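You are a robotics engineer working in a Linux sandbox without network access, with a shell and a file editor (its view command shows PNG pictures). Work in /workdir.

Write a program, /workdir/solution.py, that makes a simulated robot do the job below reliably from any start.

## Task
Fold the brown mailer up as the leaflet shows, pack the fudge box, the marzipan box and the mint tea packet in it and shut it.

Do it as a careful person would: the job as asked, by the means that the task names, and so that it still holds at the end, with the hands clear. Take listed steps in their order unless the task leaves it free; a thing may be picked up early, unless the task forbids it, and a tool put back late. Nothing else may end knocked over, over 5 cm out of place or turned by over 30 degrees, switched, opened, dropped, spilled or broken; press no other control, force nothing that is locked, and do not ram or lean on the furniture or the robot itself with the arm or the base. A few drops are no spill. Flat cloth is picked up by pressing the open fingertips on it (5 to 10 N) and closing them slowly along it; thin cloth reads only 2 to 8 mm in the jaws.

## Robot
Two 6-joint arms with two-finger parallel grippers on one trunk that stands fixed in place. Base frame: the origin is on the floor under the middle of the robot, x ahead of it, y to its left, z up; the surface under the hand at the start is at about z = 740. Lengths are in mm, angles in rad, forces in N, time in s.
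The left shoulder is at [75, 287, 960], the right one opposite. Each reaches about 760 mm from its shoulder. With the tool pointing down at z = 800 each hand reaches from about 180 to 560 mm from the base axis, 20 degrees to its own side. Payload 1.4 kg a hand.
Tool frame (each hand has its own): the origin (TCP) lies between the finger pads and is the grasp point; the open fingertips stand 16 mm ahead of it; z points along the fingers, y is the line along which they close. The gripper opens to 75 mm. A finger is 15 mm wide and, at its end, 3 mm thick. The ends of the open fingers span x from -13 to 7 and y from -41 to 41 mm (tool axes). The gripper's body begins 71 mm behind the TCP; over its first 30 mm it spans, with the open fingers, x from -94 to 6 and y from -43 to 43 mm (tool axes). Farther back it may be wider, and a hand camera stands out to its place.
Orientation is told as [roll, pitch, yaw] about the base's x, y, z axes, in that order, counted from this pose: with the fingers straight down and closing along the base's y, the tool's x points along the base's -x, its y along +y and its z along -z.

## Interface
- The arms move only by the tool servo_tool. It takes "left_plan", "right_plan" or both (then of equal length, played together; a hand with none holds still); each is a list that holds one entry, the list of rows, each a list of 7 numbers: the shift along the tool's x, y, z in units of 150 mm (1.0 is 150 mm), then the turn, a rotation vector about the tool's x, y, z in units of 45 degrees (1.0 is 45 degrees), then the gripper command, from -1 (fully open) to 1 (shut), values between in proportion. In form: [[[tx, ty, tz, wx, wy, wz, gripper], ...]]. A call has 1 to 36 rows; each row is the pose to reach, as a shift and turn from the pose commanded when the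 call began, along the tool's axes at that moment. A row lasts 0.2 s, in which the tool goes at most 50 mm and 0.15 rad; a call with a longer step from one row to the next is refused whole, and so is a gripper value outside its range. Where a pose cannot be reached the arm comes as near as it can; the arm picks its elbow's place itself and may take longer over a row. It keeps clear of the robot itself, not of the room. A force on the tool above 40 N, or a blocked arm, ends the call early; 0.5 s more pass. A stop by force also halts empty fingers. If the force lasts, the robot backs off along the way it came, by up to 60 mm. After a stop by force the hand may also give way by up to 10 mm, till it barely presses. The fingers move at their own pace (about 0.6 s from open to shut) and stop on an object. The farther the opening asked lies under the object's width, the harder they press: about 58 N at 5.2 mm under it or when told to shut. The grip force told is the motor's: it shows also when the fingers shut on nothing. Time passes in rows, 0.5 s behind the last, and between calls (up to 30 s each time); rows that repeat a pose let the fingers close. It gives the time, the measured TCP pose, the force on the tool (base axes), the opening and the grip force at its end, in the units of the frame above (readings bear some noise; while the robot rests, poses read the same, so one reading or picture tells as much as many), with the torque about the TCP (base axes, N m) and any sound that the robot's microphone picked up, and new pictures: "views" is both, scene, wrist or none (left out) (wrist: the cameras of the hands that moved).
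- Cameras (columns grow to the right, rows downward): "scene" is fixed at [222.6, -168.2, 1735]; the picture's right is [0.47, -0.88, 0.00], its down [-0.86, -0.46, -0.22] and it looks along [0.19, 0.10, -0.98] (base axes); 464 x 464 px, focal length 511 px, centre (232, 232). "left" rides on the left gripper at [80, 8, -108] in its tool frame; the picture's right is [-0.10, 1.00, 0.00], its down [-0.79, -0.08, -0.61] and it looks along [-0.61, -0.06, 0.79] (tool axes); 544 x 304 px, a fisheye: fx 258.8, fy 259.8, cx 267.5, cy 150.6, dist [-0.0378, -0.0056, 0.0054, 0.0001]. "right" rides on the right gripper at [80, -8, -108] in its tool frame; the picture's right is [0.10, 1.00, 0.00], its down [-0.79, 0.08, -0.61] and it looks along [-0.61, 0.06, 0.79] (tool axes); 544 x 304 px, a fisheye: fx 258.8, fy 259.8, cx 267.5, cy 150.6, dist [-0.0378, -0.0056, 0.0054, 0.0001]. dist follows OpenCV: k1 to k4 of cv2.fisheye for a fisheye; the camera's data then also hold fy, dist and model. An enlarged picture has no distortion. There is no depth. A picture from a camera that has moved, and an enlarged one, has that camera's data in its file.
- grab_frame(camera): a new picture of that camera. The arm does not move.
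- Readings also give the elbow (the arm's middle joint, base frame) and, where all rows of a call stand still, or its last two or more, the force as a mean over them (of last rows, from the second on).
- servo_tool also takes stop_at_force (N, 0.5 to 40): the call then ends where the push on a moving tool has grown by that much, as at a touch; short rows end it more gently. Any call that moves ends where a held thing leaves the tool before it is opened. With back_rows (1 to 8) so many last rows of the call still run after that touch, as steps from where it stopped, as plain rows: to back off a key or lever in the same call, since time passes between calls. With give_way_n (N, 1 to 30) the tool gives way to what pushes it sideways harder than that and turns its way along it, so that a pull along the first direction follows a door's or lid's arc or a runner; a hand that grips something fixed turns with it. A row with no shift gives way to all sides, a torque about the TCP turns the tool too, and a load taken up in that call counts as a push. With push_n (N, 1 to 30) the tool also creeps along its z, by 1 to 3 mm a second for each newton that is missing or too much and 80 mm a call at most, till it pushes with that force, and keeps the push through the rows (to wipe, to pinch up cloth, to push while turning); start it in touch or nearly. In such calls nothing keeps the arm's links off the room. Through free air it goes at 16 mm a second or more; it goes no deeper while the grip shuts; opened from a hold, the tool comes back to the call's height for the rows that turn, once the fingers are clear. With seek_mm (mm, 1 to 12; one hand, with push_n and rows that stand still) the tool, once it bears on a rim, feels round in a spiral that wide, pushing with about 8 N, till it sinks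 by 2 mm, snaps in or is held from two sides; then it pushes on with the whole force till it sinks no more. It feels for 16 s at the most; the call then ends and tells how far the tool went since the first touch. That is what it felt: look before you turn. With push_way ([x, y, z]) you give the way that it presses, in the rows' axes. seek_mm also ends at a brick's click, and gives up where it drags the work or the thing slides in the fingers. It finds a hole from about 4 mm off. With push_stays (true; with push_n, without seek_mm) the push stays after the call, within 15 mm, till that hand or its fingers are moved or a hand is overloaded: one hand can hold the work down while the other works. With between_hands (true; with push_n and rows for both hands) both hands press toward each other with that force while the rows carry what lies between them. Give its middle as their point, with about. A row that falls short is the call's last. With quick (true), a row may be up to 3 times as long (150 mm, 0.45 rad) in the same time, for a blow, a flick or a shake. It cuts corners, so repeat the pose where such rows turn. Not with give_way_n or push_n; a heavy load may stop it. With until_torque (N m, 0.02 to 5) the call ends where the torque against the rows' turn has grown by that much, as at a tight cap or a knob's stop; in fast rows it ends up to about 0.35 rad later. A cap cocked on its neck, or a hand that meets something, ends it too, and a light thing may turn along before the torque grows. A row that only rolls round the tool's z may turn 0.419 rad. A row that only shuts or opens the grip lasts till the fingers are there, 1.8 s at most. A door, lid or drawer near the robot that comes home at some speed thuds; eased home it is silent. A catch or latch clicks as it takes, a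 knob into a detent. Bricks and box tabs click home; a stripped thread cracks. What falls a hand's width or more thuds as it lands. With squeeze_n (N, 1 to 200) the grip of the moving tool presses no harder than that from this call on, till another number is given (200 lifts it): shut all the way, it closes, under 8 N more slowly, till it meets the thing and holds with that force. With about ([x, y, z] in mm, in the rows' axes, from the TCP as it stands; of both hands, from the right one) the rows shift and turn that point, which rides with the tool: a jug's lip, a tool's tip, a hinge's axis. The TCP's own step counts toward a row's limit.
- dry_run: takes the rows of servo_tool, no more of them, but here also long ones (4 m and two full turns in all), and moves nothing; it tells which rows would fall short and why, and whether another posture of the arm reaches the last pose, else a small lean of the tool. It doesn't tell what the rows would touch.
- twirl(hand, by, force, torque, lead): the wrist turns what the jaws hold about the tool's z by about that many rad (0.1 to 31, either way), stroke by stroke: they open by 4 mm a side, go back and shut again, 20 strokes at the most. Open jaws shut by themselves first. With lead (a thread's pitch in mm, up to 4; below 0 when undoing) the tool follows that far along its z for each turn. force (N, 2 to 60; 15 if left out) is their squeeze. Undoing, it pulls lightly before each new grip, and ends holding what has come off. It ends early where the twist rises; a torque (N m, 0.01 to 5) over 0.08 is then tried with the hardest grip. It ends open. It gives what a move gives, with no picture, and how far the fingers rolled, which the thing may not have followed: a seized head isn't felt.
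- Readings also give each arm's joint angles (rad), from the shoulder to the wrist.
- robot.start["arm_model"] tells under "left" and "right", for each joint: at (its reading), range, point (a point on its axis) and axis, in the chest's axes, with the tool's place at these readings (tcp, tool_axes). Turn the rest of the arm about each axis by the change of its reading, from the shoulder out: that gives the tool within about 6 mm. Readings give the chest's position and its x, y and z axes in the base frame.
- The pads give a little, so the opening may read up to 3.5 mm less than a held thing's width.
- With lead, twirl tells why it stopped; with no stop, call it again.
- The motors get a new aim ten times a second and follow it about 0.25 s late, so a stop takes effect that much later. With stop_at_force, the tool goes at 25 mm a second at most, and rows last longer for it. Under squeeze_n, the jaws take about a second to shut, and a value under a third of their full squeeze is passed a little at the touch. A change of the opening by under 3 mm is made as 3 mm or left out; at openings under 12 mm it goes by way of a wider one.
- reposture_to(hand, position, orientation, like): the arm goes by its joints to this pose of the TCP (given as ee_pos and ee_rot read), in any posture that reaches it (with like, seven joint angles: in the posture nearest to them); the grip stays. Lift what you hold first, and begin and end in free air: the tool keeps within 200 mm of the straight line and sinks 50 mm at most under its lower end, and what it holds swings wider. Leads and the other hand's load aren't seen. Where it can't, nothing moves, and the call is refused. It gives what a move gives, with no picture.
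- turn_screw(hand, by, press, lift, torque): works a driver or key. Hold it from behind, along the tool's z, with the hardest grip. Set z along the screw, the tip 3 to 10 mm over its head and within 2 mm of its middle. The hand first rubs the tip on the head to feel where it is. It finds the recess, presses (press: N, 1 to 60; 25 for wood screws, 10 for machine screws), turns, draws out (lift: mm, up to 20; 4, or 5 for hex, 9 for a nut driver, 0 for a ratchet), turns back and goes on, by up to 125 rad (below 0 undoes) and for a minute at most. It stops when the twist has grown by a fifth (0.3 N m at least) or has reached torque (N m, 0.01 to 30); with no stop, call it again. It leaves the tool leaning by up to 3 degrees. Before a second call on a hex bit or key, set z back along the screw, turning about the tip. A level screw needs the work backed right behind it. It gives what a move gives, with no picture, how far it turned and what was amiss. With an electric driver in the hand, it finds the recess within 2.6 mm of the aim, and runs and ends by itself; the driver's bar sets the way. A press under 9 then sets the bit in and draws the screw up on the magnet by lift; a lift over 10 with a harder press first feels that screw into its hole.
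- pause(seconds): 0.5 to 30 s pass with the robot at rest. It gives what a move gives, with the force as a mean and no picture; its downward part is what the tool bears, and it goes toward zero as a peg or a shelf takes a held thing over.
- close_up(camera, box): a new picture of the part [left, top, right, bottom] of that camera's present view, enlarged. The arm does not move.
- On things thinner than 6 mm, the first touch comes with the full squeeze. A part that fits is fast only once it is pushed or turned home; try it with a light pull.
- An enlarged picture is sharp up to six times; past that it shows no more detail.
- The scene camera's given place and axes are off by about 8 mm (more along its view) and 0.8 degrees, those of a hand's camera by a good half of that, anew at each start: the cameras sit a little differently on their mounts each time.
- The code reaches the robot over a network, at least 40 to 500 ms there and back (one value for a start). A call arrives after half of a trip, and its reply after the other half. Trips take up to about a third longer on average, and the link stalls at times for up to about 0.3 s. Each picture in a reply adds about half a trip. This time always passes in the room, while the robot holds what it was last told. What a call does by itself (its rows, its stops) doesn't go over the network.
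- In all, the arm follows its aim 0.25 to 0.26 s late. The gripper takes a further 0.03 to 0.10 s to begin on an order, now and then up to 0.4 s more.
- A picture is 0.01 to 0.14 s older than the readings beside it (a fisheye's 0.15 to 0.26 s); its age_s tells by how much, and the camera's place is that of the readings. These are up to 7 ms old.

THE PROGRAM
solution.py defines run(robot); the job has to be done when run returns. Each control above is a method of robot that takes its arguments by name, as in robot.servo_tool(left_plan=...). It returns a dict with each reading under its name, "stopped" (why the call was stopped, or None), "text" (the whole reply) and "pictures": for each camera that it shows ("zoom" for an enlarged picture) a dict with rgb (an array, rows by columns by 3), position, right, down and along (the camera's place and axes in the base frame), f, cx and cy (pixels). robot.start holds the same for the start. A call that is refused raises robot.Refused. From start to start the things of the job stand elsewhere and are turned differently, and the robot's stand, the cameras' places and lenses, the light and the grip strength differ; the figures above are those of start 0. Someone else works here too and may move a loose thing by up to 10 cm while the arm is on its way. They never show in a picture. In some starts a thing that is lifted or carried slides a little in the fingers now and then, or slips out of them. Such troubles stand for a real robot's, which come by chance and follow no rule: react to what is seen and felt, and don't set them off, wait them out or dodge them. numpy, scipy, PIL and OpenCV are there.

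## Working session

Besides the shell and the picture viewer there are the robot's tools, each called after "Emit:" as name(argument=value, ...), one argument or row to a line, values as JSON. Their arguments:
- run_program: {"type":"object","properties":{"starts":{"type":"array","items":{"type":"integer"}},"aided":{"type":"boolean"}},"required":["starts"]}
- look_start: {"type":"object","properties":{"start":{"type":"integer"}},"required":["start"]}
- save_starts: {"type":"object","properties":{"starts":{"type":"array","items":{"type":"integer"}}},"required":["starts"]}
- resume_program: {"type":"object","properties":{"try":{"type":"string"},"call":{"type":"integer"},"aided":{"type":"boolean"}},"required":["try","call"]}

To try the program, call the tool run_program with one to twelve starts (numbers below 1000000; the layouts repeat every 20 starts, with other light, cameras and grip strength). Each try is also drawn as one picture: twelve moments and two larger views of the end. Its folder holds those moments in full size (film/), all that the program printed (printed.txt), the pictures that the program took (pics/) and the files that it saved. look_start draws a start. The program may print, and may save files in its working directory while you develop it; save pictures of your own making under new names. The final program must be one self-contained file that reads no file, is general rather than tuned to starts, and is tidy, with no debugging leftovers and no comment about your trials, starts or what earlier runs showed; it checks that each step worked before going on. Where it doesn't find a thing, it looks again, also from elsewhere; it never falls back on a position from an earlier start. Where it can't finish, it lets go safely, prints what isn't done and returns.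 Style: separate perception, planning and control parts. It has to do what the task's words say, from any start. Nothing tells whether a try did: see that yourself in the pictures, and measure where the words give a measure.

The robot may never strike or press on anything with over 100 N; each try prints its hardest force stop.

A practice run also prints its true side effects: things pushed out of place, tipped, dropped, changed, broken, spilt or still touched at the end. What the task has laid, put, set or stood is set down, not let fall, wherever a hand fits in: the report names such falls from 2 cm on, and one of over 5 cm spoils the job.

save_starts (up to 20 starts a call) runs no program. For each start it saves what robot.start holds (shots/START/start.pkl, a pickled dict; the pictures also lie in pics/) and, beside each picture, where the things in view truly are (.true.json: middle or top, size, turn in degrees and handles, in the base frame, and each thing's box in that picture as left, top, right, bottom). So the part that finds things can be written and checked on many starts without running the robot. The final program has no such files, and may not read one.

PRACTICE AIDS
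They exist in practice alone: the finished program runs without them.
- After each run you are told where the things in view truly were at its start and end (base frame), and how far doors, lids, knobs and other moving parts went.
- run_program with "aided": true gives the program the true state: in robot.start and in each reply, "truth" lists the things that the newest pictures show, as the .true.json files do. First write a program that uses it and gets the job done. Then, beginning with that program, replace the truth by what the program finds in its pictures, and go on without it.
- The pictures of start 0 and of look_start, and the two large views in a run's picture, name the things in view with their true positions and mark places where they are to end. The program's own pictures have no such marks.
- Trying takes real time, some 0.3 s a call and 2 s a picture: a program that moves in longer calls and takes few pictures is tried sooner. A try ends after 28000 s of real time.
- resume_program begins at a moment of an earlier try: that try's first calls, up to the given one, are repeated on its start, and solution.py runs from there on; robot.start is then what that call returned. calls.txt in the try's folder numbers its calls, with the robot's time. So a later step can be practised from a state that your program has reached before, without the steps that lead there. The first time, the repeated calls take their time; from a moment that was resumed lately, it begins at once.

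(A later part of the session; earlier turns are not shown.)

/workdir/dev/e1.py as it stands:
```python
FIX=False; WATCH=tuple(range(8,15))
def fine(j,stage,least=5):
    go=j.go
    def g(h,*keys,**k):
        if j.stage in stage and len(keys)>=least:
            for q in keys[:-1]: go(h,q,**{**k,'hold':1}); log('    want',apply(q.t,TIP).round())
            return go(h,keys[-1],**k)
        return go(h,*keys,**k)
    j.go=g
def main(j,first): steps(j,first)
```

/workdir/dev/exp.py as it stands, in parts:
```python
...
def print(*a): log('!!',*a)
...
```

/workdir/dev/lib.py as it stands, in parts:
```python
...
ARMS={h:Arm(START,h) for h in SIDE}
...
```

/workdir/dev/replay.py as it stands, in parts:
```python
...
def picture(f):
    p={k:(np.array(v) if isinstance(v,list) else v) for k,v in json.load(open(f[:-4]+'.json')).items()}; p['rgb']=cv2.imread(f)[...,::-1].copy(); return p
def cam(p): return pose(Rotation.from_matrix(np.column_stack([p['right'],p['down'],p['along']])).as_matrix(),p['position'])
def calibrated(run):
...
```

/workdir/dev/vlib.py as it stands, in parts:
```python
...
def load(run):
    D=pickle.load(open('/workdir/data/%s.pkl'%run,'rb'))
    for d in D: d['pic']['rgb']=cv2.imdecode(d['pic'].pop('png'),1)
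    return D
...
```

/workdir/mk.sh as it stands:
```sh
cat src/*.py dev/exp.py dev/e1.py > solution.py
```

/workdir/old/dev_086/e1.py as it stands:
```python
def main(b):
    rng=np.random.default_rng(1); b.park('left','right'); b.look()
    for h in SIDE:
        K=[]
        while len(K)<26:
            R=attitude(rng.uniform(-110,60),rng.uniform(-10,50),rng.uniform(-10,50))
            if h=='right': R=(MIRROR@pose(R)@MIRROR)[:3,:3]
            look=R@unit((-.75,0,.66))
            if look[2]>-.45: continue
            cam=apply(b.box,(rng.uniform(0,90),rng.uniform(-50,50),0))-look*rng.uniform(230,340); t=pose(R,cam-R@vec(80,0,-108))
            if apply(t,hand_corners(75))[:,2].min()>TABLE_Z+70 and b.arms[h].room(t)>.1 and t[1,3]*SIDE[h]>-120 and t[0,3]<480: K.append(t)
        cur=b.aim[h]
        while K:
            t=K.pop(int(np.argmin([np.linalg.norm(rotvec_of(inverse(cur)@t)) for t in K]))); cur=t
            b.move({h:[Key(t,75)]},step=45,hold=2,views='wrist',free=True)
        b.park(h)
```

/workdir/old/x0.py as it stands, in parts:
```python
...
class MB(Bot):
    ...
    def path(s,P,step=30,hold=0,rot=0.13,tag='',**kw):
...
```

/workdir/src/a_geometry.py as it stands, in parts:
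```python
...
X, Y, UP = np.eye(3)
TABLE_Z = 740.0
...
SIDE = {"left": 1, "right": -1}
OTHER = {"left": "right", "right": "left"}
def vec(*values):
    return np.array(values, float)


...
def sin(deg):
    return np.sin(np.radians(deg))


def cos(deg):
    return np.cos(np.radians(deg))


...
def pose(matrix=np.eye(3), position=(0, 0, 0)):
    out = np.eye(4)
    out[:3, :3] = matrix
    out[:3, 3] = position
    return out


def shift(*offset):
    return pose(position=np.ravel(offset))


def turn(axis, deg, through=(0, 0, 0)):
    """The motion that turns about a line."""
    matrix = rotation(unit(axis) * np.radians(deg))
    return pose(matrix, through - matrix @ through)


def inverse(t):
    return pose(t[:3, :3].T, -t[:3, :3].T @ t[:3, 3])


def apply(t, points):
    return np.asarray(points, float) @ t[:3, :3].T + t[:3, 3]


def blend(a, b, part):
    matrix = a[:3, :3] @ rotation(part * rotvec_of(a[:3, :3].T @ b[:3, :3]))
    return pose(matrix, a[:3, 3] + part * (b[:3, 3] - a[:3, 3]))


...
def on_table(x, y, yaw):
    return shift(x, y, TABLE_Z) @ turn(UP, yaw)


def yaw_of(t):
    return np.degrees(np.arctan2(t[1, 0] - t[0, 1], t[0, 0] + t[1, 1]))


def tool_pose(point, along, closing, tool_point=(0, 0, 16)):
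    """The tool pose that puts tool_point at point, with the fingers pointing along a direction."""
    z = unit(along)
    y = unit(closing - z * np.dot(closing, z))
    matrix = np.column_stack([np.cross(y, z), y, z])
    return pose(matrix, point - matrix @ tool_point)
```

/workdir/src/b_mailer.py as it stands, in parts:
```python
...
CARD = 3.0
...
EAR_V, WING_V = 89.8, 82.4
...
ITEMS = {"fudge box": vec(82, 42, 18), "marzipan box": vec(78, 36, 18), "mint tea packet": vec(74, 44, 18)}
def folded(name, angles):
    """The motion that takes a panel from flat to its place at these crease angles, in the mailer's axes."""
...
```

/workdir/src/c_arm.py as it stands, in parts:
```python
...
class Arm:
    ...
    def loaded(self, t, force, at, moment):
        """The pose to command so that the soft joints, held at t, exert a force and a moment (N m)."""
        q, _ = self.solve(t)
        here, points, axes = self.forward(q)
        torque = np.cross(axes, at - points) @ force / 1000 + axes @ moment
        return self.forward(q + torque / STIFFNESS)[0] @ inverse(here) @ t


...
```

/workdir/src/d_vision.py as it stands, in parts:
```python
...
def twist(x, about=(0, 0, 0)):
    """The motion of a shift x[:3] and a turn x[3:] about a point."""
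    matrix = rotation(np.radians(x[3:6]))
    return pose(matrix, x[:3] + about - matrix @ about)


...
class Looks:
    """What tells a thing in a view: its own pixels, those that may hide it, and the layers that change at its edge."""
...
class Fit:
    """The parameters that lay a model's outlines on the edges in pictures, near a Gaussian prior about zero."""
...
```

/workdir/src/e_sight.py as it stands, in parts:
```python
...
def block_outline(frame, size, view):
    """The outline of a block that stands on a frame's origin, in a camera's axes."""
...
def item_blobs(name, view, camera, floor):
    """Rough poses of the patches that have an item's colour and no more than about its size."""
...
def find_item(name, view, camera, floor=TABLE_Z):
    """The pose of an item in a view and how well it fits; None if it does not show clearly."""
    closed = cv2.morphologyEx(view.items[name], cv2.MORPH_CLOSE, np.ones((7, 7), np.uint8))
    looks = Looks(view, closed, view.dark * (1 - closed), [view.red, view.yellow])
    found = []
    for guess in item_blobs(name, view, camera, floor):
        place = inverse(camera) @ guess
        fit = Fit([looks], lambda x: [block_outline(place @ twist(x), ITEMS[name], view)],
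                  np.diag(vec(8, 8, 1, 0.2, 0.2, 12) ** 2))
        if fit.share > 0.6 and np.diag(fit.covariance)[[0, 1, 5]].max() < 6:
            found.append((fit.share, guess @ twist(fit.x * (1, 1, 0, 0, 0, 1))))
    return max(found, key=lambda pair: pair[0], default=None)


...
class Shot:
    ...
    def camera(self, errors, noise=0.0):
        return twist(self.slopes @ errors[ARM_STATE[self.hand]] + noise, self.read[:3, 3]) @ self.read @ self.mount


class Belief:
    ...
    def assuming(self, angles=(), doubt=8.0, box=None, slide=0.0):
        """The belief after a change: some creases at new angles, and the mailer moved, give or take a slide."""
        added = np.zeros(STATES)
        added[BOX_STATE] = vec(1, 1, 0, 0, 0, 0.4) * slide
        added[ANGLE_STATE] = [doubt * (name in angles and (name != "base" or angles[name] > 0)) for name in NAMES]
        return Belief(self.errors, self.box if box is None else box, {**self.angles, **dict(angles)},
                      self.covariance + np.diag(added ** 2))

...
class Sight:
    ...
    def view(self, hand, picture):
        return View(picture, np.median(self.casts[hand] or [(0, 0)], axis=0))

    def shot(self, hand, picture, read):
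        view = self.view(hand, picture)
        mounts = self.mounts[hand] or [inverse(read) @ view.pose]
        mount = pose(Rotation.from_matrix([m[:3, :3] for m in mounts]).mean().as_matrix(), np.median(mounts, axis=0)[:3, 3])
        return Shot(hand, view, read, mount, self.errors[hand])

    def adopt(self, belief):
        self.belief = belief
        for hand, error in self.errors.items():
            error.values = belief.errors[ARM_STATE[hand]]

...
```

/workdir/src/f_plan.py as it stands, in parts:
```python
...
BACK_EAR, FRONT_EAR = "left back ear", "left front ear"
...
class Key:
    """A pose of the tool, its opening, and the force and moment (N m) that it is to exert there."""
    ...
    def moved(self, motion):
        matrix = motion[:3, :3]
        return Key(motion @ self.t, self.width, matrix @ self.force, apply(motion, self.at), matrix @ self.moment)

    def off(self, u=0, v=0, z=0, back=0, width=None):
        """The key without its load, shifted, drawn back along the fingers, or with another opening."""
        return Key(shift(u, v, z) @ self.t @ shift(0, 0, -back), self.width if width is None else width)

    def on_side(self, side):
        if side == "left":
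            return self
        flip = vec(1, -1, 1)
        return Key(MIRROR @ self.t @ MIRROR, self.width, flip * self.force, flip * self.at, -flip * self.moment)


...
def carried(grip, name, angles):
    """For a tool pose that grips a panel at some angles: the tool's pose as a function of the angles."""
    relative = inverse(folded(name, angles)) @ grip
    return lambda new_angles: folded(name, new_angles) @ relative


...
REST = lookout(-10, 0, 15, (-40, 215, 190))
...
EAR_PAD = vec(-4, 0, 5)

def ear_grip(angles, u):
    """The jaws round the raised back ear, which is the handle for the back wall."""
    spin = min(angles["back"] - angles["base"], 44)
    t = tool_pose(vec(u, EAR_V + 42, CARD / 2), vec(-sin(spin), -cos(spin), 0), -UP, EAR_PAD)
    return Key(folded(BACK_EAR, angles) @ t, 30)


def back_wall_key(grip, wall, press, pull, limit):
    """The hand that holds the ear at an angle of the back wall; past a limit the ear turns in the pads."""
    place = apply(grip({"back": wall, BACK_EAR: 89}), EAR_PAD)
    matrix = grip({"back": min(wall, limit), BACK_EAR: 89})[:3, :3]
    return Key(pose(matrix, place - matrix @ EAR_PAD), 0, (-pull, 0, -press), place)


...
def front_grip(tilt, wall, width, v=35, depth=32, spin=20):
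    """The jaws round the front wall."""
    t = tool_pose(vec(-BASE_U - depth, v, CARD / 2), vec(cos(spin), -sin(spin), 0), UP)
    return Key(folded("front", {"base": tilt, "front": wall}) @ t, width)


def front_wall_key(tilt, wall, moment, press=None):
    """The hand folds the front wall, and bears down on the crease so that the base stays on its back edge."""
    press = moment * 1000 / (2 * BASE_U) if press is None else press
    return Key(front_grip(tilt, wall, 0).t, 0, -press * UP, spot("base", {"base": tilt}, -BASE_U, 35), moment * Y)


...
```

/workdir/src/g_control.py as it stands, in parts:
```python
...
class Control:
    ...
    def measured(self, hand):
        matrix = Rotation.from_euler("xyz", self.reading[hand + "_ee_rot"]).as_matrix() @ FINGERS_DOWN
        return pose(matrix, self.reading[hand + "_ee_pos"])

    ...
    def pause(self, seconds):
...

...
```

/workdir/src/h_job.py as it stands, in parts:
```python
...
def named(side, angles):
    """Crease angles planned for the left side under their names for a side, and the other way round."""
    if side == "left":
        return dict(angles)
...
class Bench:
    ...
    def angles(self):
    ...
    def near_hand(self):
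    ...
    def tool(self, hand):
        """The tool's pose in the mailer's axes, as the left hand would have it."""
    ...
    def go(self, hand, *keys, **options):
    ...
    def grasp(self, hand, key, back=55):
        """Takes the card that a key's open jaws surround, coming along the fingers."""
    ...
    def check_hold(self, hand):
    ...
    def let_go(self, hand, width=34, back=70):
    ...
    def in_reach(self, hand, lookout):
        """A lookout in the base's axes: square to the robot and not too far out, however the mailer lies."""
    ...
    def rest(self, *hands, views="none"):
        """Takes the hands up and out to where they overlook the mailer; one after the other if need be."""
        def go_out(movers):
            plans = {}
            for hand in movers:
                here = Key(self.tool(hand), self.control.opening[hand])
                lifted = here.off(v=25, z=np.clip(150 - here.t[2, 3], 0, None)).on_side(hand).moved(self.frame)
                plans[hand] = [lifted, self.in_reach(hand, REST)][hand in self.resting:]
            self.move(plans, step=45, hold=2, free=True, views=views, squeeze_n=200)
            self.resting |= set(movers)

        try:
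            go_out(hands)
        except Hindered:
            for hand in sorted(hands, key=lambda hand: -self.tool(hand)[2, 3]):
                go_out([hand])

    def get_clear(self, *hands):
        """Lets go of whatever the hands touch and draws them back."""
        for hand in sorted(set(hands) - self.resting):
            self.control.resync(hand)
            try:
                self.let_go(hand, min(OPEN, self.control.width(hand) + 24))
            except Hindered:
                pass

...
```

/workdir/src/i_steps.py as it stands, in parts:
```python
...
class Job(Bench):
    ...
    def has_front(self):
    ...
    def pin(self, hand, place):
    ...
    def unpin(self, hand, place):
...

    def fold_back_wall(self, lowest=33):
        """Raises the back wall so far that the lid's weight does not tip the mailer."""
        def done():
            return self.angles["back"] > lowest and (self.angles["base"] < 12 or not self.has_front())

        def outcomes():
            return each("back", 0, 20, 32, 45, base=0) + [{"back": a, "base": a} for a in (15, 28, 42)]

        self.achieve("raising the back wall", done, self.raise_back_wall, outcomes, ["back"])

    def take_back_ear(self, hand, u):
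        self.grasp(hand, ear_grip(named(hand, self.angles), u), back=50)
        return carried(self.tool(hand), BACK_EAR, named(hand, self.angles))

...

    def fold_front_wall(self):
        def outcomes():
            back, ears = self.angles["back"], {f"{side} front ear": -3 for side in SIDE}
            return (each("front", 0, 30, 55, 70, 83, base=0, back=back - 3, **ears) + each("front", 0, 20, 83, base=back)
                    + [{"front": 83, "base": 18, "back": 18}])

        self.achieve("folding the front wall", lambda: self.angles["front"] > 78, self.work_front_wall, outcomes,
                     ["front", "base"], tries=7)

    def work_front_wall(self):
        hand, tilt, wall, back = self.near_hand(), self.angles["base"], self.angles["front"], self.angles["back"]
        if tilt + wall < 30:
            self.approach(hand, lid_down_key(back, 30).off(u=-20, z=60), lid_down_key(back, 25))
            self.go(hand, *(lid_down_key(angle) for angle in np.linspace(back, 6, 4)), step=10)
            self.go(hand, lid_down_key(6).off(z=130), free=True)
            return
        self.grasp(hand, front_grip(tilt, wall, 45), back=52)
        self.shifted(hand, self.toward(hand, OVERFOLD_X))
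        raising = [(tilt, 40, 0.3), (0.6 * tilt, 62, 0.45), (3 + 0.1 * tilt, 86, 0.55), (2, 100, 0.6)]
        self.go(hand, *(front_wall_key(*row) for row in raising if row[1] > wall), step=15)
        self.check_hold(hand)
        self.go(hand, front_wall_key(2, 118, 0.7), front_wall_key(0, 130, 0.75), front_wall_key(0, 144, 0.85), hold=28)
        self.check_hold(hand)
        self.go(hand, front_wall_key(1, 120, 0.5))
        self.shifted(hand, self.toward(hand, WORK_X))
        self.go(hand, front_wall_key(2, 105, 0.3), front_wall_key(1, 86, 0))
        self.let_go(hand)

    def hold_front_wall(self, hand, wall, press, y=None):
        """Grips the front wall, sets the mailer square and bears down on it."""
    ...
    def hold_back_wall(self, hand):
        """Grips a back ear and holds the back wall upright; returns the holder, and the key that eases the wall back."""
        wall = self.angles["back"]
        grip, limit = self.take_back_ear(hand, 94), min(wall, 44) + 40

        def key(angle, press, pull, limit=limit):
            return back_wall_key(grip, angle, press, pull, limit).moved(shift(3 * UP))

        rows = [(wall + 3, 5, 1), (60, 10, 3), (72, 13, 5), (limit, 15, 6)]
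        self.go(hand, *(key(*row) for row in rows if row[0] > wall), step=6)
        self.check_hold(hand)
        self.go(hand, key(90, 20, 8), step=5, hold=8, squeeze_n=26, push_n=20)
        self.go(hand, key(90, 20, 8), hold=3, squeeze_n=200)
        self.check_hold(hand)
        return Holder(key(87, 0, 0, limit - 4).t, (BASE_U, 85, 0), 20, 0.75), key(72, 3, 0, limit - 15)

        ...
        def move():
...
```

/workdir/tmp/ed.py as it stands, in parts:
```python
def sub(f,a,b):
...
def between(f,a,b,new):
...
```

```bash
cd /workdir && cat > tmp/p.py <<'E'
import sys; sys.path.insert(0,'tmp')
from ed import *
sub('src/f_plan.py','''def ear_grip(angles, u):
    """The jaws round the raised back ear, which is the handle for the back wall."""
    spin = min(angles["back"] - angles["base"], 44)
    t = tool_pose(vec(u, EAR_V + 42, CARD / 2), vec(-sin(spin), -cos(spin), 0), -UP, EAR_PAD)
    return Key(folded(BACK_EAR, angles) @ t, 30)
''','''def ear_grip(angles, u, spin):
    """The jaws round the raised back ear, the handle for the back wall; the hand is upright at a wall angle of spin."""
    t = tool_pose(vec(u, EAR_V + 42, CARD / 2), vec(-sin(spin), -cos(spin), 0), -UP, EAR_PAD)
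    return Key(folded(BACK_EAR, angles) @ t, 30)


def wall_at(grip, tool):
    """The back wall's angle, told by the place of the tool that holds its ear."""
    return min(range(100), key=lambda wall: np.linalg.norm(apply(grip({"back": wall, BACK_EAR: 89}) - tool, EAR_PAD)))
''')
sub('src/f_plan.py','''def front_wall_key(tilt,''','''def tipped_front_grip(tilt, wall):
    """The hand comes steeper than the front wall stands, so as to stay clear of the trunk."""
    key = front_grip(tilt, wall, 60)
    return key.moved(turn(Y, np.clip(max(100 - tilt, 56) - tilt - wall, 0, 32), key.at))


def front_wall_key(tilt,''')
between('src/i_steps.py','    def take_back_ear(self, hand, u):','    def fold_front_wall(self):','''    def take_back_ear(self, hand, u, spin):
        self.grasp(hand, ear_grip(named(hand, self.angles), u, spin), back=50)
        return carried(self.tool(hand), BACK_EAR, named(hand, self.angles))

    def raise_back_wall(self):
        """One hand holds the base down while the other turns, pulls and at last presses the wall up by its ear."""
        holder, wall = self.near_hand(), self.angles["back"]
        hand, spin = OTHER[holder], min(wall + np.interp(abs(self.frame[1, 3]), (40, 120), (12, 2)), 44)
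        if self.has_front():
            self.hold_front_wall(holder, self.angles["front"], 22)
        else:
            self.pin(holder, (0, 42))
        self.sight.adopt(self.sight.belief.assuming({"base": 0}, 1))
        grip = self.take_back_ear(hand, 83, spin)
        self.go(hand, back_wall_key(grip, wall + 15, 0, 4, spin + 26), back_wall_key(grip, spin + 26, 4, 7, spin + 26), step=6)
        self.check_hold(hand)
        rows = [(38, 13, 26), (46, 14, 24), (56, 12, 21), (66, 9, 18), (76, 7, 15), (86, 5, 12)]
        self.go(hand, *(back_wall_key(grip, angle, 18, pull, spin + lean) for angle, pull, lean in rows if angle > spin + 26),
                step=3, hold=8, squeeze_n=26, push_n=19)
        self.control.pause(5)
        wall = wall_at(grip, self.tool(hand))
        self.go(hand, back_wall_key(grip, wall - 12, 6, 2, spin + 8), back_wall_key(grip, 0.62 * wall, 1, 0, spin), step=8)
        self.let_go(hand)
        if self.has_front():
            self.let_go(holder)
        else:
            self.unpin(holder, (0, 42))

''')
sub('src/i_steps.py','grip, limit = self.take_back_ear(hand, 94), min(wall, 44) + 40','grip, limit = self.take_back_ear(hand, 94, min(wall - self.angles["base"], 44)), min(wall, 44) + 40')
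sub('src/i_steps.py','self.grasp(hand, front_grip(tilt, wall, 45), back=52)','self.grasp(hand, tipped_front_grip(tilt, wall), back=44)')
sub('src/i_steps.py','def fold_back_wall(self, lowest=33):','def fold_back_wall(self, lowest=35):')
sub('src/h_job.py','''            for hand in sorted(hands, key=lambda hand: -self.tool(hand)[2, 3]):
                go_out([hand])''','''            for hand in sorted(hands, key=lambda hand: -self.tool(hand)[2, 3]):
                self.disentangle(hand)
                go_out([hand])''')
sub('src/h_job.py','''    def get_clear(self, *hands):''','''    def disentangle(self, hand):
        """Brings a hand that is stuck at the trunk or at the other arm up and upright, by whichever way is open."""
        for way in ((30, 0), (0, 40), (60, 40), (-40, 40), (0, 0)):
            here = self.control.tool(hand)
            upright = blend(here, pose(self.in_reach(hand, REST).t[:3, :3], here[:3, 3]), 0.4)
            rise = np.clip(TABLE_Z + 200 - here[2, 3], 0, 60)
            if self.control.move({hand: [Key(shift(way[0], way[1] * SIDE[hand], rise) @ upright, self.control.opening[hand])]}):
                return

    def get_clear(self, *hands):''')
E
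python3 tmp/p.py; cat tmp/ed.py; python3 - <<'E'
import sys; sys.path.insert(0,'/workdir/dev')
from lib import *
def room(h,key,fr):
    k=key.on_side(h).moved(fr); A=ARMS[h]; return A.room(A.loaded(k.t,k.force,k.at,k.moment))
for wall in (0,25):
  for x in (320,345):
    o=''
    for y in (0,-60,-120):
      spin=min(wall + np.interp(abs(y), (40, 120), (12, 2)), 44)
      fr=on_table(x,y,0); A={'back':wall,BACK_EAR:87}
      g=ear_grip(A,83,spin); grip=carried(g.t,BACK_EAR,A)
      ks=[g.off(back=50,z=65),g.off(back=50),g]+[back_wall_key(grip,a,18,p,spin+l) for a,p,l in [(38, 13, 26), (46, 14, 24), (56, 12, 21), (66, 9, 18), (76, 7, 15), (86, 5, 12)]]
      o+=' |'+' '.join('%3.0f'%(100*room('left',k,fr)) for k in ks)
    print(wall,x,o,wall_at(grip,ks[-2].t))
E
```

```text
def sub(f,a,b):
    f='/workdir/src/'+f if '/' not in f else f
    t=open(f).read(); assert t.count(a)==1,(f,a,t.count(a)); open(f,'w').write(t.replace(a,b))
def between(f,a,b,new):
    f='/workdir/src/'+f if '/' not in f else f
    t=open(f).read(); i=t.index(a); j=t.index(b,i+1); open(f,'w').write(t[:i]+new+t[j:])
0 320  | -1  16  23  10   8   9  13  15  19 |-10  10  15  12  10  11  14  16  19 |-10   8  12  13  11  12  15  17  20 76
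0 345  |-24   7  14  22  19  21  25  27  31 |-25  -2   7  23  21  23  26  28  31 |-14  -0   4  24  23  24  27  29  32 76
25 320  |  4  22  29  47  30  12  13  15  19 | -1  15  21  39  27  11  14  16  19 |  4  13  17  31  16  12  15  17  20 76
25 345  | -8  13  20  40  41  24  25  27  31 |-27   7  13  32  38  23  26  28  31 |-16   5   9  27  28  24  27  29  32 76
```

```bash
cd /workdir && ./lg 116_start17 150 | head -30; ls runs/116_start17/pics | tr '\n' ' '; cat tmp/v.py dev/replay.py
```

```text
--- 116_start17
== 0 find the blank
1 L[52 221 174] F[1 -3 -2] w75 R[-184 -130 177] F[-3 2 -1] w75
2 L[110 80 117] F[-2 6 0] w75 R[-31 -133 114] F[-2 0 2] w75
3 L[66 100 97] F[-2 0 -1] w75 R[-68 -100 97] F[-1 1 1] w75
4 L[47 119 134] F[-2 5 -1] w75 R[-94 -86 132] F[-6 1 -1] w75
5 L[34 173 93] F[4 -3 -1] w75 R[-149 -96 92] F[4 -3 -1] w75
6 L[53 217 172] F[0 0 -3] w75 R[-181 -129 172] F[1 0 -3] w75
CAL [6, 5] 0.98 d[0 0]-0.0 ['fudge box'] [-0.3 0.4 0 -0.4 -1.1 4 0 0 0.8 1.3 -1.4 0.3 1.4 -0.8 -0.5 0.8 -1.1 -1.7 -0.8 0.1 -0.1 0.8 1.6 1.6 -0.4 1.4]
== 1 make room
7 L[167 199 176] F[-5 6 -1] w75 R[-131 -223 175] F[1 0 1] w75
8 L[198 94 153] F[-4 6 -1] w75 R[-21 -218 155] F[-4 2 0] w75
9 L[85 306 179] F[4 -3 1] w75 R[-258 -189 180] F[4 -4 1] w75
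10 L[210 257 171] F[-5 2 -1] w75 R[-172 -285 173] F[-4 5 -2] w75
11 L[60 216 173] F[-1 2 0] w75 R[-183 -131 173] F[3 -2 0] w75
!! ~^^
 File "solution.py", line 1610, in make_room
 self.find_items(ITEMS)
 ~~~~~~~~~~~~~~~^^^^^^^
 File "solution.py", line 1876, in find_items
 raise Unfinished(f"the {name} was not found")
<run_path>.Unfinished: the marzipan box was not found
END stage 1 cpu 3 calls 11 {'Ltop': 0, 'Lin': 0, 'Lout': 0, 'Lbe': 0, 'Lfe': 0, 'Lwing': 0, 'back': 0, 'front': 0, 'Rfe': 0, 'Rout': 0, 'Rtop': 0, 'Ri
000_left.json 000_left.png 000_right.json 000_right.png 000_scene.json 000_scene.png 001_left.json 001_left.png 001_right.json 001_right.png 002_left.json 002_left.png 002_right.json 002_right.png 003_left.json 003_left.png 003_right.json 003_right.png 005_left.json 005_left.png 005_right.json 005_right.png 006_left.json 006_left.png 006_right.json 006_right.png 008_left.json 008_left.png 008_right.json 008_right.png 009_left.json 009_left.png 009_right.json 009_right.png 011_left.json 011_left.png 011_right.json 011_right.png 012_left.json 012_left.png 012_right.json 012_right.png 013_left.json 013_left.png 013_right.json 013_right.png import sys,glob,pickle,numpy as np,cv2
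# v.py [run] cams scale cols idx...   (film = last film frame)
a=sys.argv[1:]; d=sorted(glob.glob('/workdir/runs/'+(a[0] if a[0]!='-' else '')+'*'))[-1]; sc=float(a[2]); cols=int(a[3])
ims=[]
for c in a[1].split(','):
    fs=sorted(glob.glob(d+'/film/*.png')) if c=='film' else sorted(glob.glob(d+'/pics/*_'+c+'.png'))
    for i in (a[4:] or ['-1']):
        if -len(fs)<=int(i)<len(fs):
            im=cv2.imread(fs[int(i)]); im=im[:,120:520] if c=='film' else im
            cv2.putText(im,fs[int(i)].split('/')[-1][:-4],(3,14),0,.5,(0,255,255)); ims.append(cv2.resize(im,None,fx=sc,fy=sc,interpolation=cv2.INTER_AREA if sc<1 else cv2.INTER_CUBIC))
rows=[ims[i:i+cols] for i in range(0,len(ims),cols)]
W=max(sum(i.shape[1] for i in r) for r in rows); out=[]
for r in rows:
    H=max(i.shape[0] for i in r); o=np.zeros((H,W,3),np.uint8); x=0
    for i in r: o[:i.shape[0],x:x+i.shape[1]]=i; x+=i.shape[1]
    out.append(o)
cv2.imwrite('/workdir/tmp/a.png',np.vstack(out))
from lib import *
import json
def picture(f):
    p={k:(np.array(v) if isinstance(v,list) else v) for k,v in json.load(open(f[:-4]+'.json')).items()}; p['rgb']=cv2.imread(f)[...,::-1].copy(); return p
def cam(p): return pose(Rotation.from_matrix(np.column_stack([p['right'],p['down'],p['along']])).as_matrix(),p['position'])
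def calibrated(run):
    d=glob.glob('/workdir/runs/'+run+'*')[0]; D=pickle.load(open(d+'/data3.pkl','rb')); st=pickle.load(open(d+'/state3.pkl','rb'))[0]
    class R: start=D['start']
    c=Control(R); S=Sight(c.errors); S.casts,S.mounts=D['casts'],D['mounts']; S.adopt(Belief(*st['belief'])); S.items=st['items']; shots=[]
    for h in SIDE:
        ps=[picture(f) for f in sorted(glob.glob(d+'/pics/*_%s.png'%h))[:7]]; m=inverse(c.measured(h))@cam(ps[0])
        shots+=[S.shot(h,p,cam(p)@inverse(m)) for p in ps]
    return c,S,shots,d
```

```bash
cd /workdir && python3 tmp/v.py 116_start17 right 1 2 0 2 7 8
```

```text
(no output)
```

View /workdir/tmp/a.png

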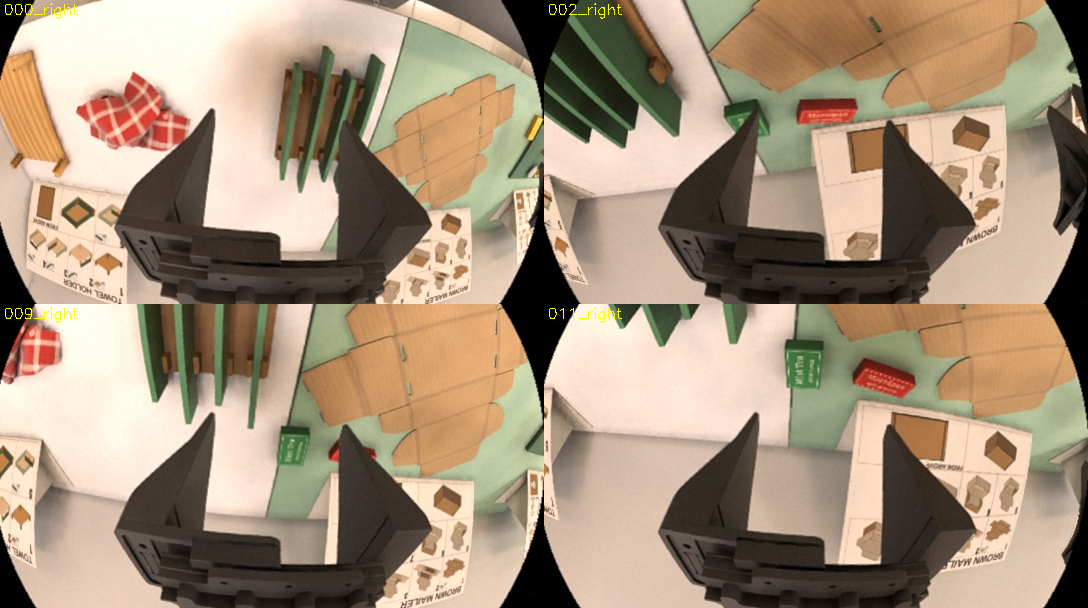

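```bash
cd /workdir && sed -n 1,135p src/d_vision.py; cat > tmp/f1.py <<'E'
import sys; sys.path.insert(0,'/workdir/dev')
from replay import *
c,S,shots,d=calibrated('116_start17')
h='right'; p0=picture(d+'/pics/000_right.png'); m=inverse(c.measured(h))@cam(p0); name='marzipan box'; ims=[]
for n in ('002','011'):
    p=picture(d+'/pics/%s_right.png'%n); sh=S.shot(h,p,cam(p)@inverse(m)); view=sh.view; camera=sh.camera(S.belief.errors)
    closed = cv2.morphologyEx(view.items[name], cv2.MORPH_CLOSE, np.ones((7, 7), np.uint8))
    looks = Looks(view, closed, view.dark * (1 - closed), [view.red, view.yellow])
    for guess in item_blobs(name, view, camera, TABLE_Z):
        place = inverse(camera) @ guess
        fit = Fit([looks], lambda x: [block_outline(place @ twist(x), ITEMS[name], view)], np.diag(vec(8, 8, 1, 0.2, 0.2, 12) ** 2))
        print(n,guess[:2,3],yaw_of(guess),fit.share,np.diag(fit.covariance)[[0,1,5]],fit.x)
    ims.append(np.hstack([p['rgb'][40:140,220:400,::-1],np.uint8(255*view.items[name][40:140,220:400,None]*np.ones(3))]))
cv2.imwrite('tmp/a.png',cv2.resize(np.vstack(ims),None,fx=2.5,fy=2.5))
E
python3 tmp/f1.py
```

```text
# ---------------------------------------------------------------- perception: pictures

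CARD_TINT = vec(0.24, 0.37)
GRIPPER_IN_PICTURE = np.s_[280:300, 200:340]
COARSE = 4


def ramp(values, zero, one):
    return np.clip((values - zero) / (one - zero), 0, 1)


def tints(rgb):
    """Log ratios red to green and green to blue, and the log brightness."""
    logs = np.log(cv2.GaussianBlur(rgb.astype(np.float32), (0, 0), 0.7) + 4)
    return logs[..., 0] - logs[..., 1], logs[..., 1] - logs[..., 2], logs.max(2)


def colour_cast(rgb):
    """How far the card in a picture is off its usual tint; None if little card shows."""
    red, yellow, light = tints(rgb)
    card = (red > 0.13) & (red < 0.42) & (yellow > 0.27) & (yellow < 0.65) & (light > np.log(90))
    return vec(np.median(red[card]), np.median(yellow[card])) - CARD_TINT if card.mean() > 0.03 else None


class View:
    """A hand's picture, its camera, and how much each pixel looks like card, like a hand or like an item."""

    def __init__(self, picture, cast):
        axes = np.column_stack([picture["right"], picture["down"], picture["along"]])
        self.pose = pose(Rotation.from_matrix(axes).as_matrix(), picture["position"])
        self.focal, self.centre = vec(picture["f"], picture["fy"]), vec(picture["cx"], picture["cy"])
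        self.angles = np.linspace(0, 1.45, 300)
        self.radii = self.angles * np.polyval([*picture["dist"][::-1], 1], self.angles ** 2)
        self.rgb = picture["rgb"]
        red, yellow, self.light = tints(self.rgb)
        self.red, self.yellow = red, yellow = red - float(cast[0]), yellow - float(cast[1])
        brown, off_brown = 0.53 * red + 0.85 * yellow, 0.85 * red - 0.53 * yellow
        over_hand = self.light - float(np.median(self.light[GRIPPER_IN_PICTURE]))
        self.card = ramp(brown - 0.14 * ramp(over_hand, 0.7, 0.2), 0.27, 0.38) * ramp(abs(off_brown + 0.01), 0.17, 0.08)
        self.items = {"fudge box": ramp(yellow, 0.7, 0.9) * ramp(off_brown, -0.12, -0.22) * ramp(red, -0.1, 0),
                      "marzipan box": ramp(red, 0.35, 0.55) * ramp(off_brown, 0.17, 0.3),
                      "mint tea packet": ramp(0.7 * yellow - 0.7 * red, 0.42, 0.58) * ramp(red, -0.15, -0.27)}
        coloured = np.maximum.reduce(list(self.items.values()))
        self.dark = ramp(over_hand + 0.35 * ramp(off_brown, -0.08, -0.16), 0.85, 0.65) * (1 - np.maximum(self.card, coloured))
        self.cover = np.maximum(self.dark, coloured)
        self.size = vec(*self.light.shape[::-1])
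        self.evidence = cv2.resize(self.card - np.clip(1 - self.card - self.cover, 0, 1), None, fx=1 / COARSE,
                                   fy=1 / COARSE, interpolation=cv2.INTER_AREA)

    def pixels(self, points):
        """Where points, given in the camera's axes, show."""
        aside = np.hypot(points[:, 0], points[:, 1]) + 1e-9
        radius = np.interp(np.arctan2(aside, points[:, 2]), self.angles, self.radii)
        return self.centre + self.focal * points[:, :2] * (radius / aside)[:, None]

    def rays(self, pixels):
        """The directions, in the camera's axes, in which pixels look."""
        flat = (pixels - self.centre) / self.focal
        radius = np.hypot(flat[:, 0], flat[:, 1]) + 1e-9
        angle = np.interp(radius, self.radii, self.angles)
        return np.column_stack([flat * (np.sin(angle) / radius)[:, None], np.cos(angle)])

    def shows(self, pixels):
        in_circle = np.hypot(*((pixels - self.centre) / self.focal).T) < 1.02
        return in_circle & (pixels > 2).all(1) & (pixels < self.size - 3).all(1)

    def profiles(self, layer, pixels, normals, steps):
        """A layer's values along each normal, averaged a little across it."""
        along = pixels[:, None] + normals[:, None] * steps[:, None]
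        sideways = (normals[:, ::-1] * (1.5, -1.5))[:, None]
        return np.mean([cv2.remap(layer, (along + k * sideways).astype(np.float32), None, cv2.INTER_LINEAR,
                                  borderMode=cv2.BORDER_REPLICATE) for k in (-1, 0, 1)], axis=0)

    def plain_patches(self):
        """Numbers the stretches of the picture that show no edge, no card and no hand; the rest is 0."""
        slopes = [cv2.Sobel(cv2.GaussianBlur(layer, (0, 0), 1.2), cv2.CV_32F, *way, scale=1 / 8)
                  for layer in (self.light, self.red, self.yellow) for way in ((1, 0), (0, 1))]
        plain = (np.linalg.norm(slopes, axis=0) < 0.03) & (self.card < 0.3) & (self.dark < 0.5)
        return ndimage.label(ndimage.minimum_filter(plain, 3))[0]

    def card_within(self, polygons):
        """How much more card than ground shows within polygons, given in the camera's axes."""
        mask = np.zeros(self.evidence.shape, np.uint8)
        corners = ((self.pixels(np.vstack(polygons)) + 0.5) / COARSE - 0.5) * 16
        for polygon in np.split(corners.astype(np.int32), np.cumsum([len(p) for p in polygons])[:-1]):
            cv2.fillPoly(mask, [polygon], 1, shift=4)
        return float((mask * self.evidence).sum())


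# ---------------------------------------------------------------- perception: fitting outlines to pictures

def twist(x, about=(0, 0, 0)):
    """The motion of a shift x[:3] and a turn x[3:] about a point."""
    matrix = rotation(np.radians(x[3:6]))
    return pose(matrix, x[:3] + about - matrix @ about)


def rigid_slopes(points, outward, frame):
    """How far points go outward for each unit of a twist in a frame's own axes."""
    matrix = frame[:3, :3]
    return np.hstack([outward @ matrix, np.radians(np.cross(points - frame[:3, 3], outward) @ matrix)])


class Outline:
    """Points of a model's outline in a camera's axes, and how they go outward with each parameter."""

    def __init__(self, points, outward, slopes, lengths, before_itself=None):
        self.points, self.outward, self.slopes, self.lengths = points, outward, slopes, lengths
        self.before_itself = np.zeros(len(points), bool) if before_itself is None else before_itself


class Looks:
    """What tells a thing in a view: its own pixels, those that may hide it, and the layers that change at its edge."""

    def __init__(self, view, own, cover, layers):
        self.view, self.own, self.cover, self.layers = view, own, cover, layers

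    def edges(self, pixels, normals, before_itself, spreads):
        """The likeliest offset of the edge along each normal, its clearness (0 to 1), and whether it is covered."""
        reach = int(min(45, 3 * spreads.max() + 3))
        steps = np.arange(-reach - 7.0, reach + 8)
        own, cover, light = (self.view.profiles(layer, pixels, normals, steps)
                             for layer in (self.own, self.cover, self.view.light))

        def mean(values, first, last):
            return sum(values[:, 7 + k:8 + k + 2 * reach] for k in range(first, last + 1)) / (last + 1 - first)

        ground = np.clip(1 - own - cover, 0, 1)
        to_ground = (0.5 * (mean(ground, 1, 1) - mean(ground, -1, -1) + mean(ground, 1, 3) - mean(ground, -3, -1))
                     * ramp(mean(own, -7, -2), 0.15, 0.6))
        to_itself = (np.tanh(abs(mean(light, 1, 2) - mean(light, -2, -1)) / 0.25)
                     * ramp(mean(own, -7, -1), 0.3, 0.7) * ramp(mean(own, 2, 6), 0.5, 0.9))
        strength = np.where(before_itself[:, None], to_itself, to_ground)
002 [ 628.97 -126.35] 78.13153839111328 0.7937894633465409 [1.58 3.8  9.46] [ 0.44 -2.82 -0.09  0.01  0.    0.01]
002 [ 628.97 -126.35] 168.13153839111328 0.05954279278045242 [48.45 12.01 62.97] [ 0.75 -2.45  0.01  0.   -0.   -2.03]
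011 [ 628.08 -129.3 ] 78.34381103515625 0.77754649864534 [1.56 1.8  7.19] [ 1.4  -1.86 -0.14  0.01  0.    0.27]
011 [ 628.08 -129.3 ] 168.34381103515625 0.031429732862615654 [ 63.96  21.08 102.43] [-0.01  0.68 -0.01 -0.    0.    0.57]
```

View /workdir/tmp/a.png

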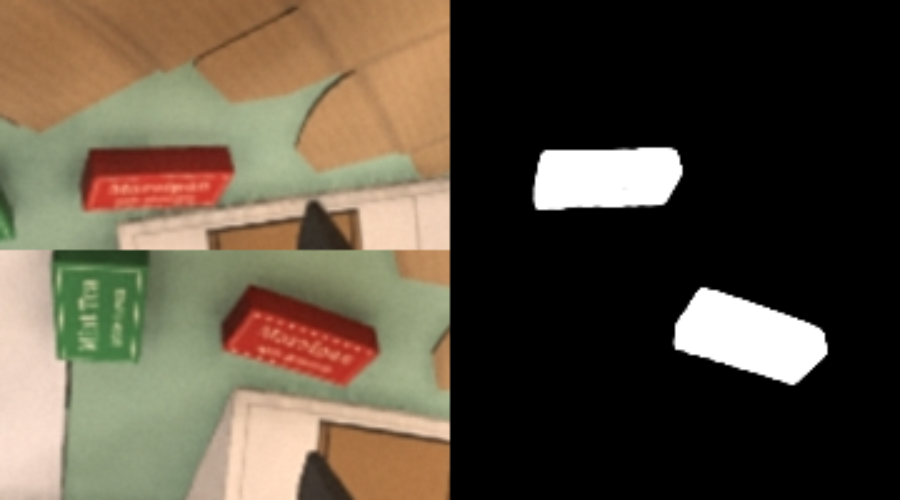

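```bash
cd /workdir && cat > tmp/p.py <<'E'
import sys; sys.path.insert(0,'tmp')
from ed import *
sub('e_sight.py','''        if fit.share > 0.6 and np.diag(fit.covariance)[[0, 1, 5]].max() < 6:
            found.append((fit.share, guess''','''        variance = np.diag(fit.covariance)[[0, 1, 5]].max()
        if fit.share > 0.6 and variance < 16:
            found.append((fit.share - variance / 40, guess''')
E
python3 tmp/p.py; cat tmp/c3.py; cat tmp/c1.py | head -30
```

```text
import sys,json,time; sys.path.insert(0,'/workdir/dev')
from replay import *
RUNS={2:'114_start2',4:'114_start4',7:'114_start7',10:'114_start10',1:'106_start1',3:'106_start3',5:'088_start5'}
for s in range(20):
    T={}
    for c in ('scene','left','right'):
        for t in json.load(open(glob.glob(f'/workdir/shots/{s}/pics/*{c}.true.json')[0]))['things']: T.setdefault(t['name'],t)
    m=T['brown mailer']; box=on_table(*m['centre'][:2],m['yaw']+90)
    items={n:on_table(*T[n]['centre'][:2],T[n]['yaw']) for n in ITEMS if n in T}
    ref=T['long slat']['centre'][:2]+vec(0,44) if 'long slat' in T else vec(T['waste strainer']['centre'][0]+100,T['waste strainer']['centre'][1]-146-644) if 'waste strainer' in T else None
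    if s in RUNS: c,S,shots,d=calibrated(RUNS[s]); S.map_ground(shots); G=S.ground; G.add([footprint(*i) for i in items.items()])
    elif ref is None: print(s,'?'); continue
    else:
        G=Ground.__new__(Ground); Xg,Yg=np.meshgrid(G.XS,G.YS,indexing='ij'); G.free=(Yg>ref[1])&((Yg<ref[1]+620)|(Xg>ref[0]+70))&((Xg<ref[0]+220)|(Yg<ref[1]+70)|(Yg>ref[1]+520)); G.add([footprint(*i) for i in items.items()])
    t0=time.time(); goal=work_place(box,items,G); A=work_areas(box,goal); o='mid %d'%G.middle(box[1,3])
    for n in items:
        if in_the_way(n,items[n],A):
            sp=free_spots(n,items,G,goal,A); h=hand_beside(goal,items[n])
            cs=[best_carriage(ARMS[h],items[n],q,np.zeros((0,3)),FETCHING_PITCHES) for q in sp[:3]+sp[3::8]]
            if not cs: o+=' %s NONE'%n[:4]; continue
            c=max(cs,key=lambda w:w.feasible or w.merit); o+=' %s %s>%s(%d) m%.2f'%(n[:4],items[n][:2,3].round(),c.route[-1][:2,3].round(),len(sp),c.merit); items[n]=shift(-30*UP)@c.route[-1]
    o+=' | pack '+' '.join('%.2f'%packing_carriage(ARMS,p,on_table(365,goal[1,3],0))[1].merit for p in items.values())
    print(s,'*' if s in RUNS else '',box[:2,3],round(yaw_of(box)),ref,'y>%.0f'%goal[1,3],o.replace('.',''),'%.0fs'%(time.time()-t0))
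import sys,json,pickle,time
exec(open('/workdir/dev/lib.py').read())
class J(Job):
    def __init__(s,items,frame):
        class C: arms=ARMS
        class S: pass
        s.control=C; s.sight=S(); s.sight.items=items; s.frame=frame; s.packed={}; s.o=''
    def find_items(s,n): pass
    def survey(s,*a): pass
    def set_down(s,n,h,c): s.sight.items[n]=shift(-CARRY_Z*UP)@c.route[-1]; s.o+='%s->(%d,%d)p%d m%.2f '%(n[:4],*c.route[-1][:2,3],np.degrees(np.arcsin(c.grip[0,2])).round(),c.merit)
    def fetch(s,n,h,c): s.o+='%s %.2f '%(n[:4],c.merit); del s.sight.items[n]; s.packed[n]=(SLOTS[n]-20,SLOTS[n]+20)
    def carry(s,*a,**k): pass
    def move(s,*a,**k): pass
    def is_packed(s,n): return n in s.packed
for k in range(20):
    T={}
    for f in glob.glob(f'/workdir/shots/{k}/pics/*.true.json'):
        d=json.load(open(f)); d=d if isinstance(d,list) else d.get('things',d)
        for t in d: T[t['name']]=t
    items={n:on_table(*T[n]['centre'][:2],T[n]['yaw']) for n in ITEMS}; m=T['brown mailer']; box=on_table(*m['centre'][:2],m['yaw']+90)
    goal=on_table(np.clip(box[0,3],*FLAT_X),np.clip(box[1,3],*WORK_Y),0); t0=time.time(); j=J(items,box)
    try:
        for n in ITEMS: j.put_aside(n,goal)
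        j.frame=on_table(365,goal[1,3],0); j.o+='|| '; j.pack_items()
    except Unfinished as e: j.o+='FAIL %s'%e
    print(k,'y%d'%goal[1,3],j.o,'%.1fs'%(time.time()-t0))
```

```bash
cd /workdir && python3 tmp/c3.py 2>&1 | cut -c1-230; python3 - <<'E'
import json,glob
for s in range(20):
    T={}
    for c in ('scene','left','right'):
        for t in json.load(open(glob.glob(f'/workdir/shots/{s}/pics/*{c}.true.json')[0]))['things']: T.setdefault(t['name'],t)
    print(s,' '.join('%s(%d,%d,%d)'%(n[:2],*T[n]['centre'][:2],(T[n]['yaw']+90)%180-90) for n in ("fudge box","marzipan box","mint tea packet") if n in T),end='; ' if s%2==0 else '\n')
E
```

```text
0  [307. -45.] 25 [ 361. -359.] y>-58 mid -47 marz [ 251 -256]>[ 460 -312](1) m113 | pack 115 116 112 1s
1 * [379.  29.] 13 None y>35 mid 15 fudg [516 246]>[480 260](2) m116 | pack 114 115 099 1s
2 * [343.  41.] 31 None y>70 mid 70 | pack 111 101 115 0s
3 * [354. 169.] 1 None y>120 mid 120 fudg [527 356]>[530 345](8) m115 | pack 114 114 005 1s
4 * [273. -35.] -8 None y>-30 mid -30 fudg [462 206]>[510 180](19) m115 | pack 113 101 116 1s
5 * [386.  24.] -7 [ 461. -309.] y>35 mid 15 | pack 112 116 114 0s
6 ?
7 * [377. -80.] -10 [ 411. -409.] y>-60 mid -75 | pack 111 101 114 0s
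8 ?
9 ?
10 * [364. 125.] -30 None y>70 mid 70 | pack 112 114 116 0s
11 ?
12 ?
13  [328.  97.] -7 [ 361. -259.] y>48 mid 47 mint [ 445 -132]>[ 513 -162](9) m116 | pack 116 116 113 1s
14 ?
15 ?
16 ?
17  [408. -32.] 35 [ 411. -339.] y>22 mid 22 | pack 116 -012 116 0s
18  [300.  17.] -15 [ 411. -339.] y>-28 mid -27 marz [ 438 -219]>[ 510 -238](15) m116 | pack 116 113 109 1s
19 ?
0 fu(508,228,-31) ma(251,-256,-16) mi(545,-277,-86); 1 fu(516,246,-25) ma(363,-273,38) mi(530,-155,-46)
2 fu(593,267,-36) ma(282,-226,26) mi(597,-202,-40); 3 fu(527,356,62) ma(283,-158,78) mi(540,-65,-24)
4 fu(462,206,31) ma(268,-323,18) mi(535,-264,-9); 5 fu(598,234,-13) ma(415,-254,-15) mi(544,-218,-77)
6 fu(489,316,2) ma(330,-158,-39) mi(574,-136,32); 7 fu(580,123,-66) ma(288,-367,-5) mi(508,-307,89)
8 fu(491,356,32) ma(360,-174,-47) mi(566,-54,-12); 9 fu(565,299,34) ma(415,-169,-38) mi(585,-213,-86)
10 fu(589,270,17) ma(470,-220,-72) mi(611,-172,5); 11 fu(536,249,-6) ma(294,-283,28) mi(545,-217,-53)
12 fu(535,305,60) ma(308,-214,-78) mi(496,-128,16); 13 fu(485,295,16) ma(394,-239,25) mi(445,-132,-24)
14 fu(493,189,-62) ma(529,-185,-33) mi(635,-224,-26); 15 fu(471,314,-77) ma(359,-109,-67) mi(455,-166,0)
16 fu(430,204,-57) ma(438,-231,13) mi(538,-221,-44); 17 fu(329,350,2) ma(629,-128,79) mi(623,-234,4)
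18 fu(450,346,5) ma(438,-219,7) mi(623,-167,23); 19 fu(516,329,-89) ma(465,-176,3) mi(355,-215,37)
```

```bash
cd /workdir && sed -i 's/^FIX=False; WATCH=.*/FIX=False; WATCH=(4,5)+tuple(range(8,15))/' dev/e1.py && sh mk.sh
```

```text
(no output)
```

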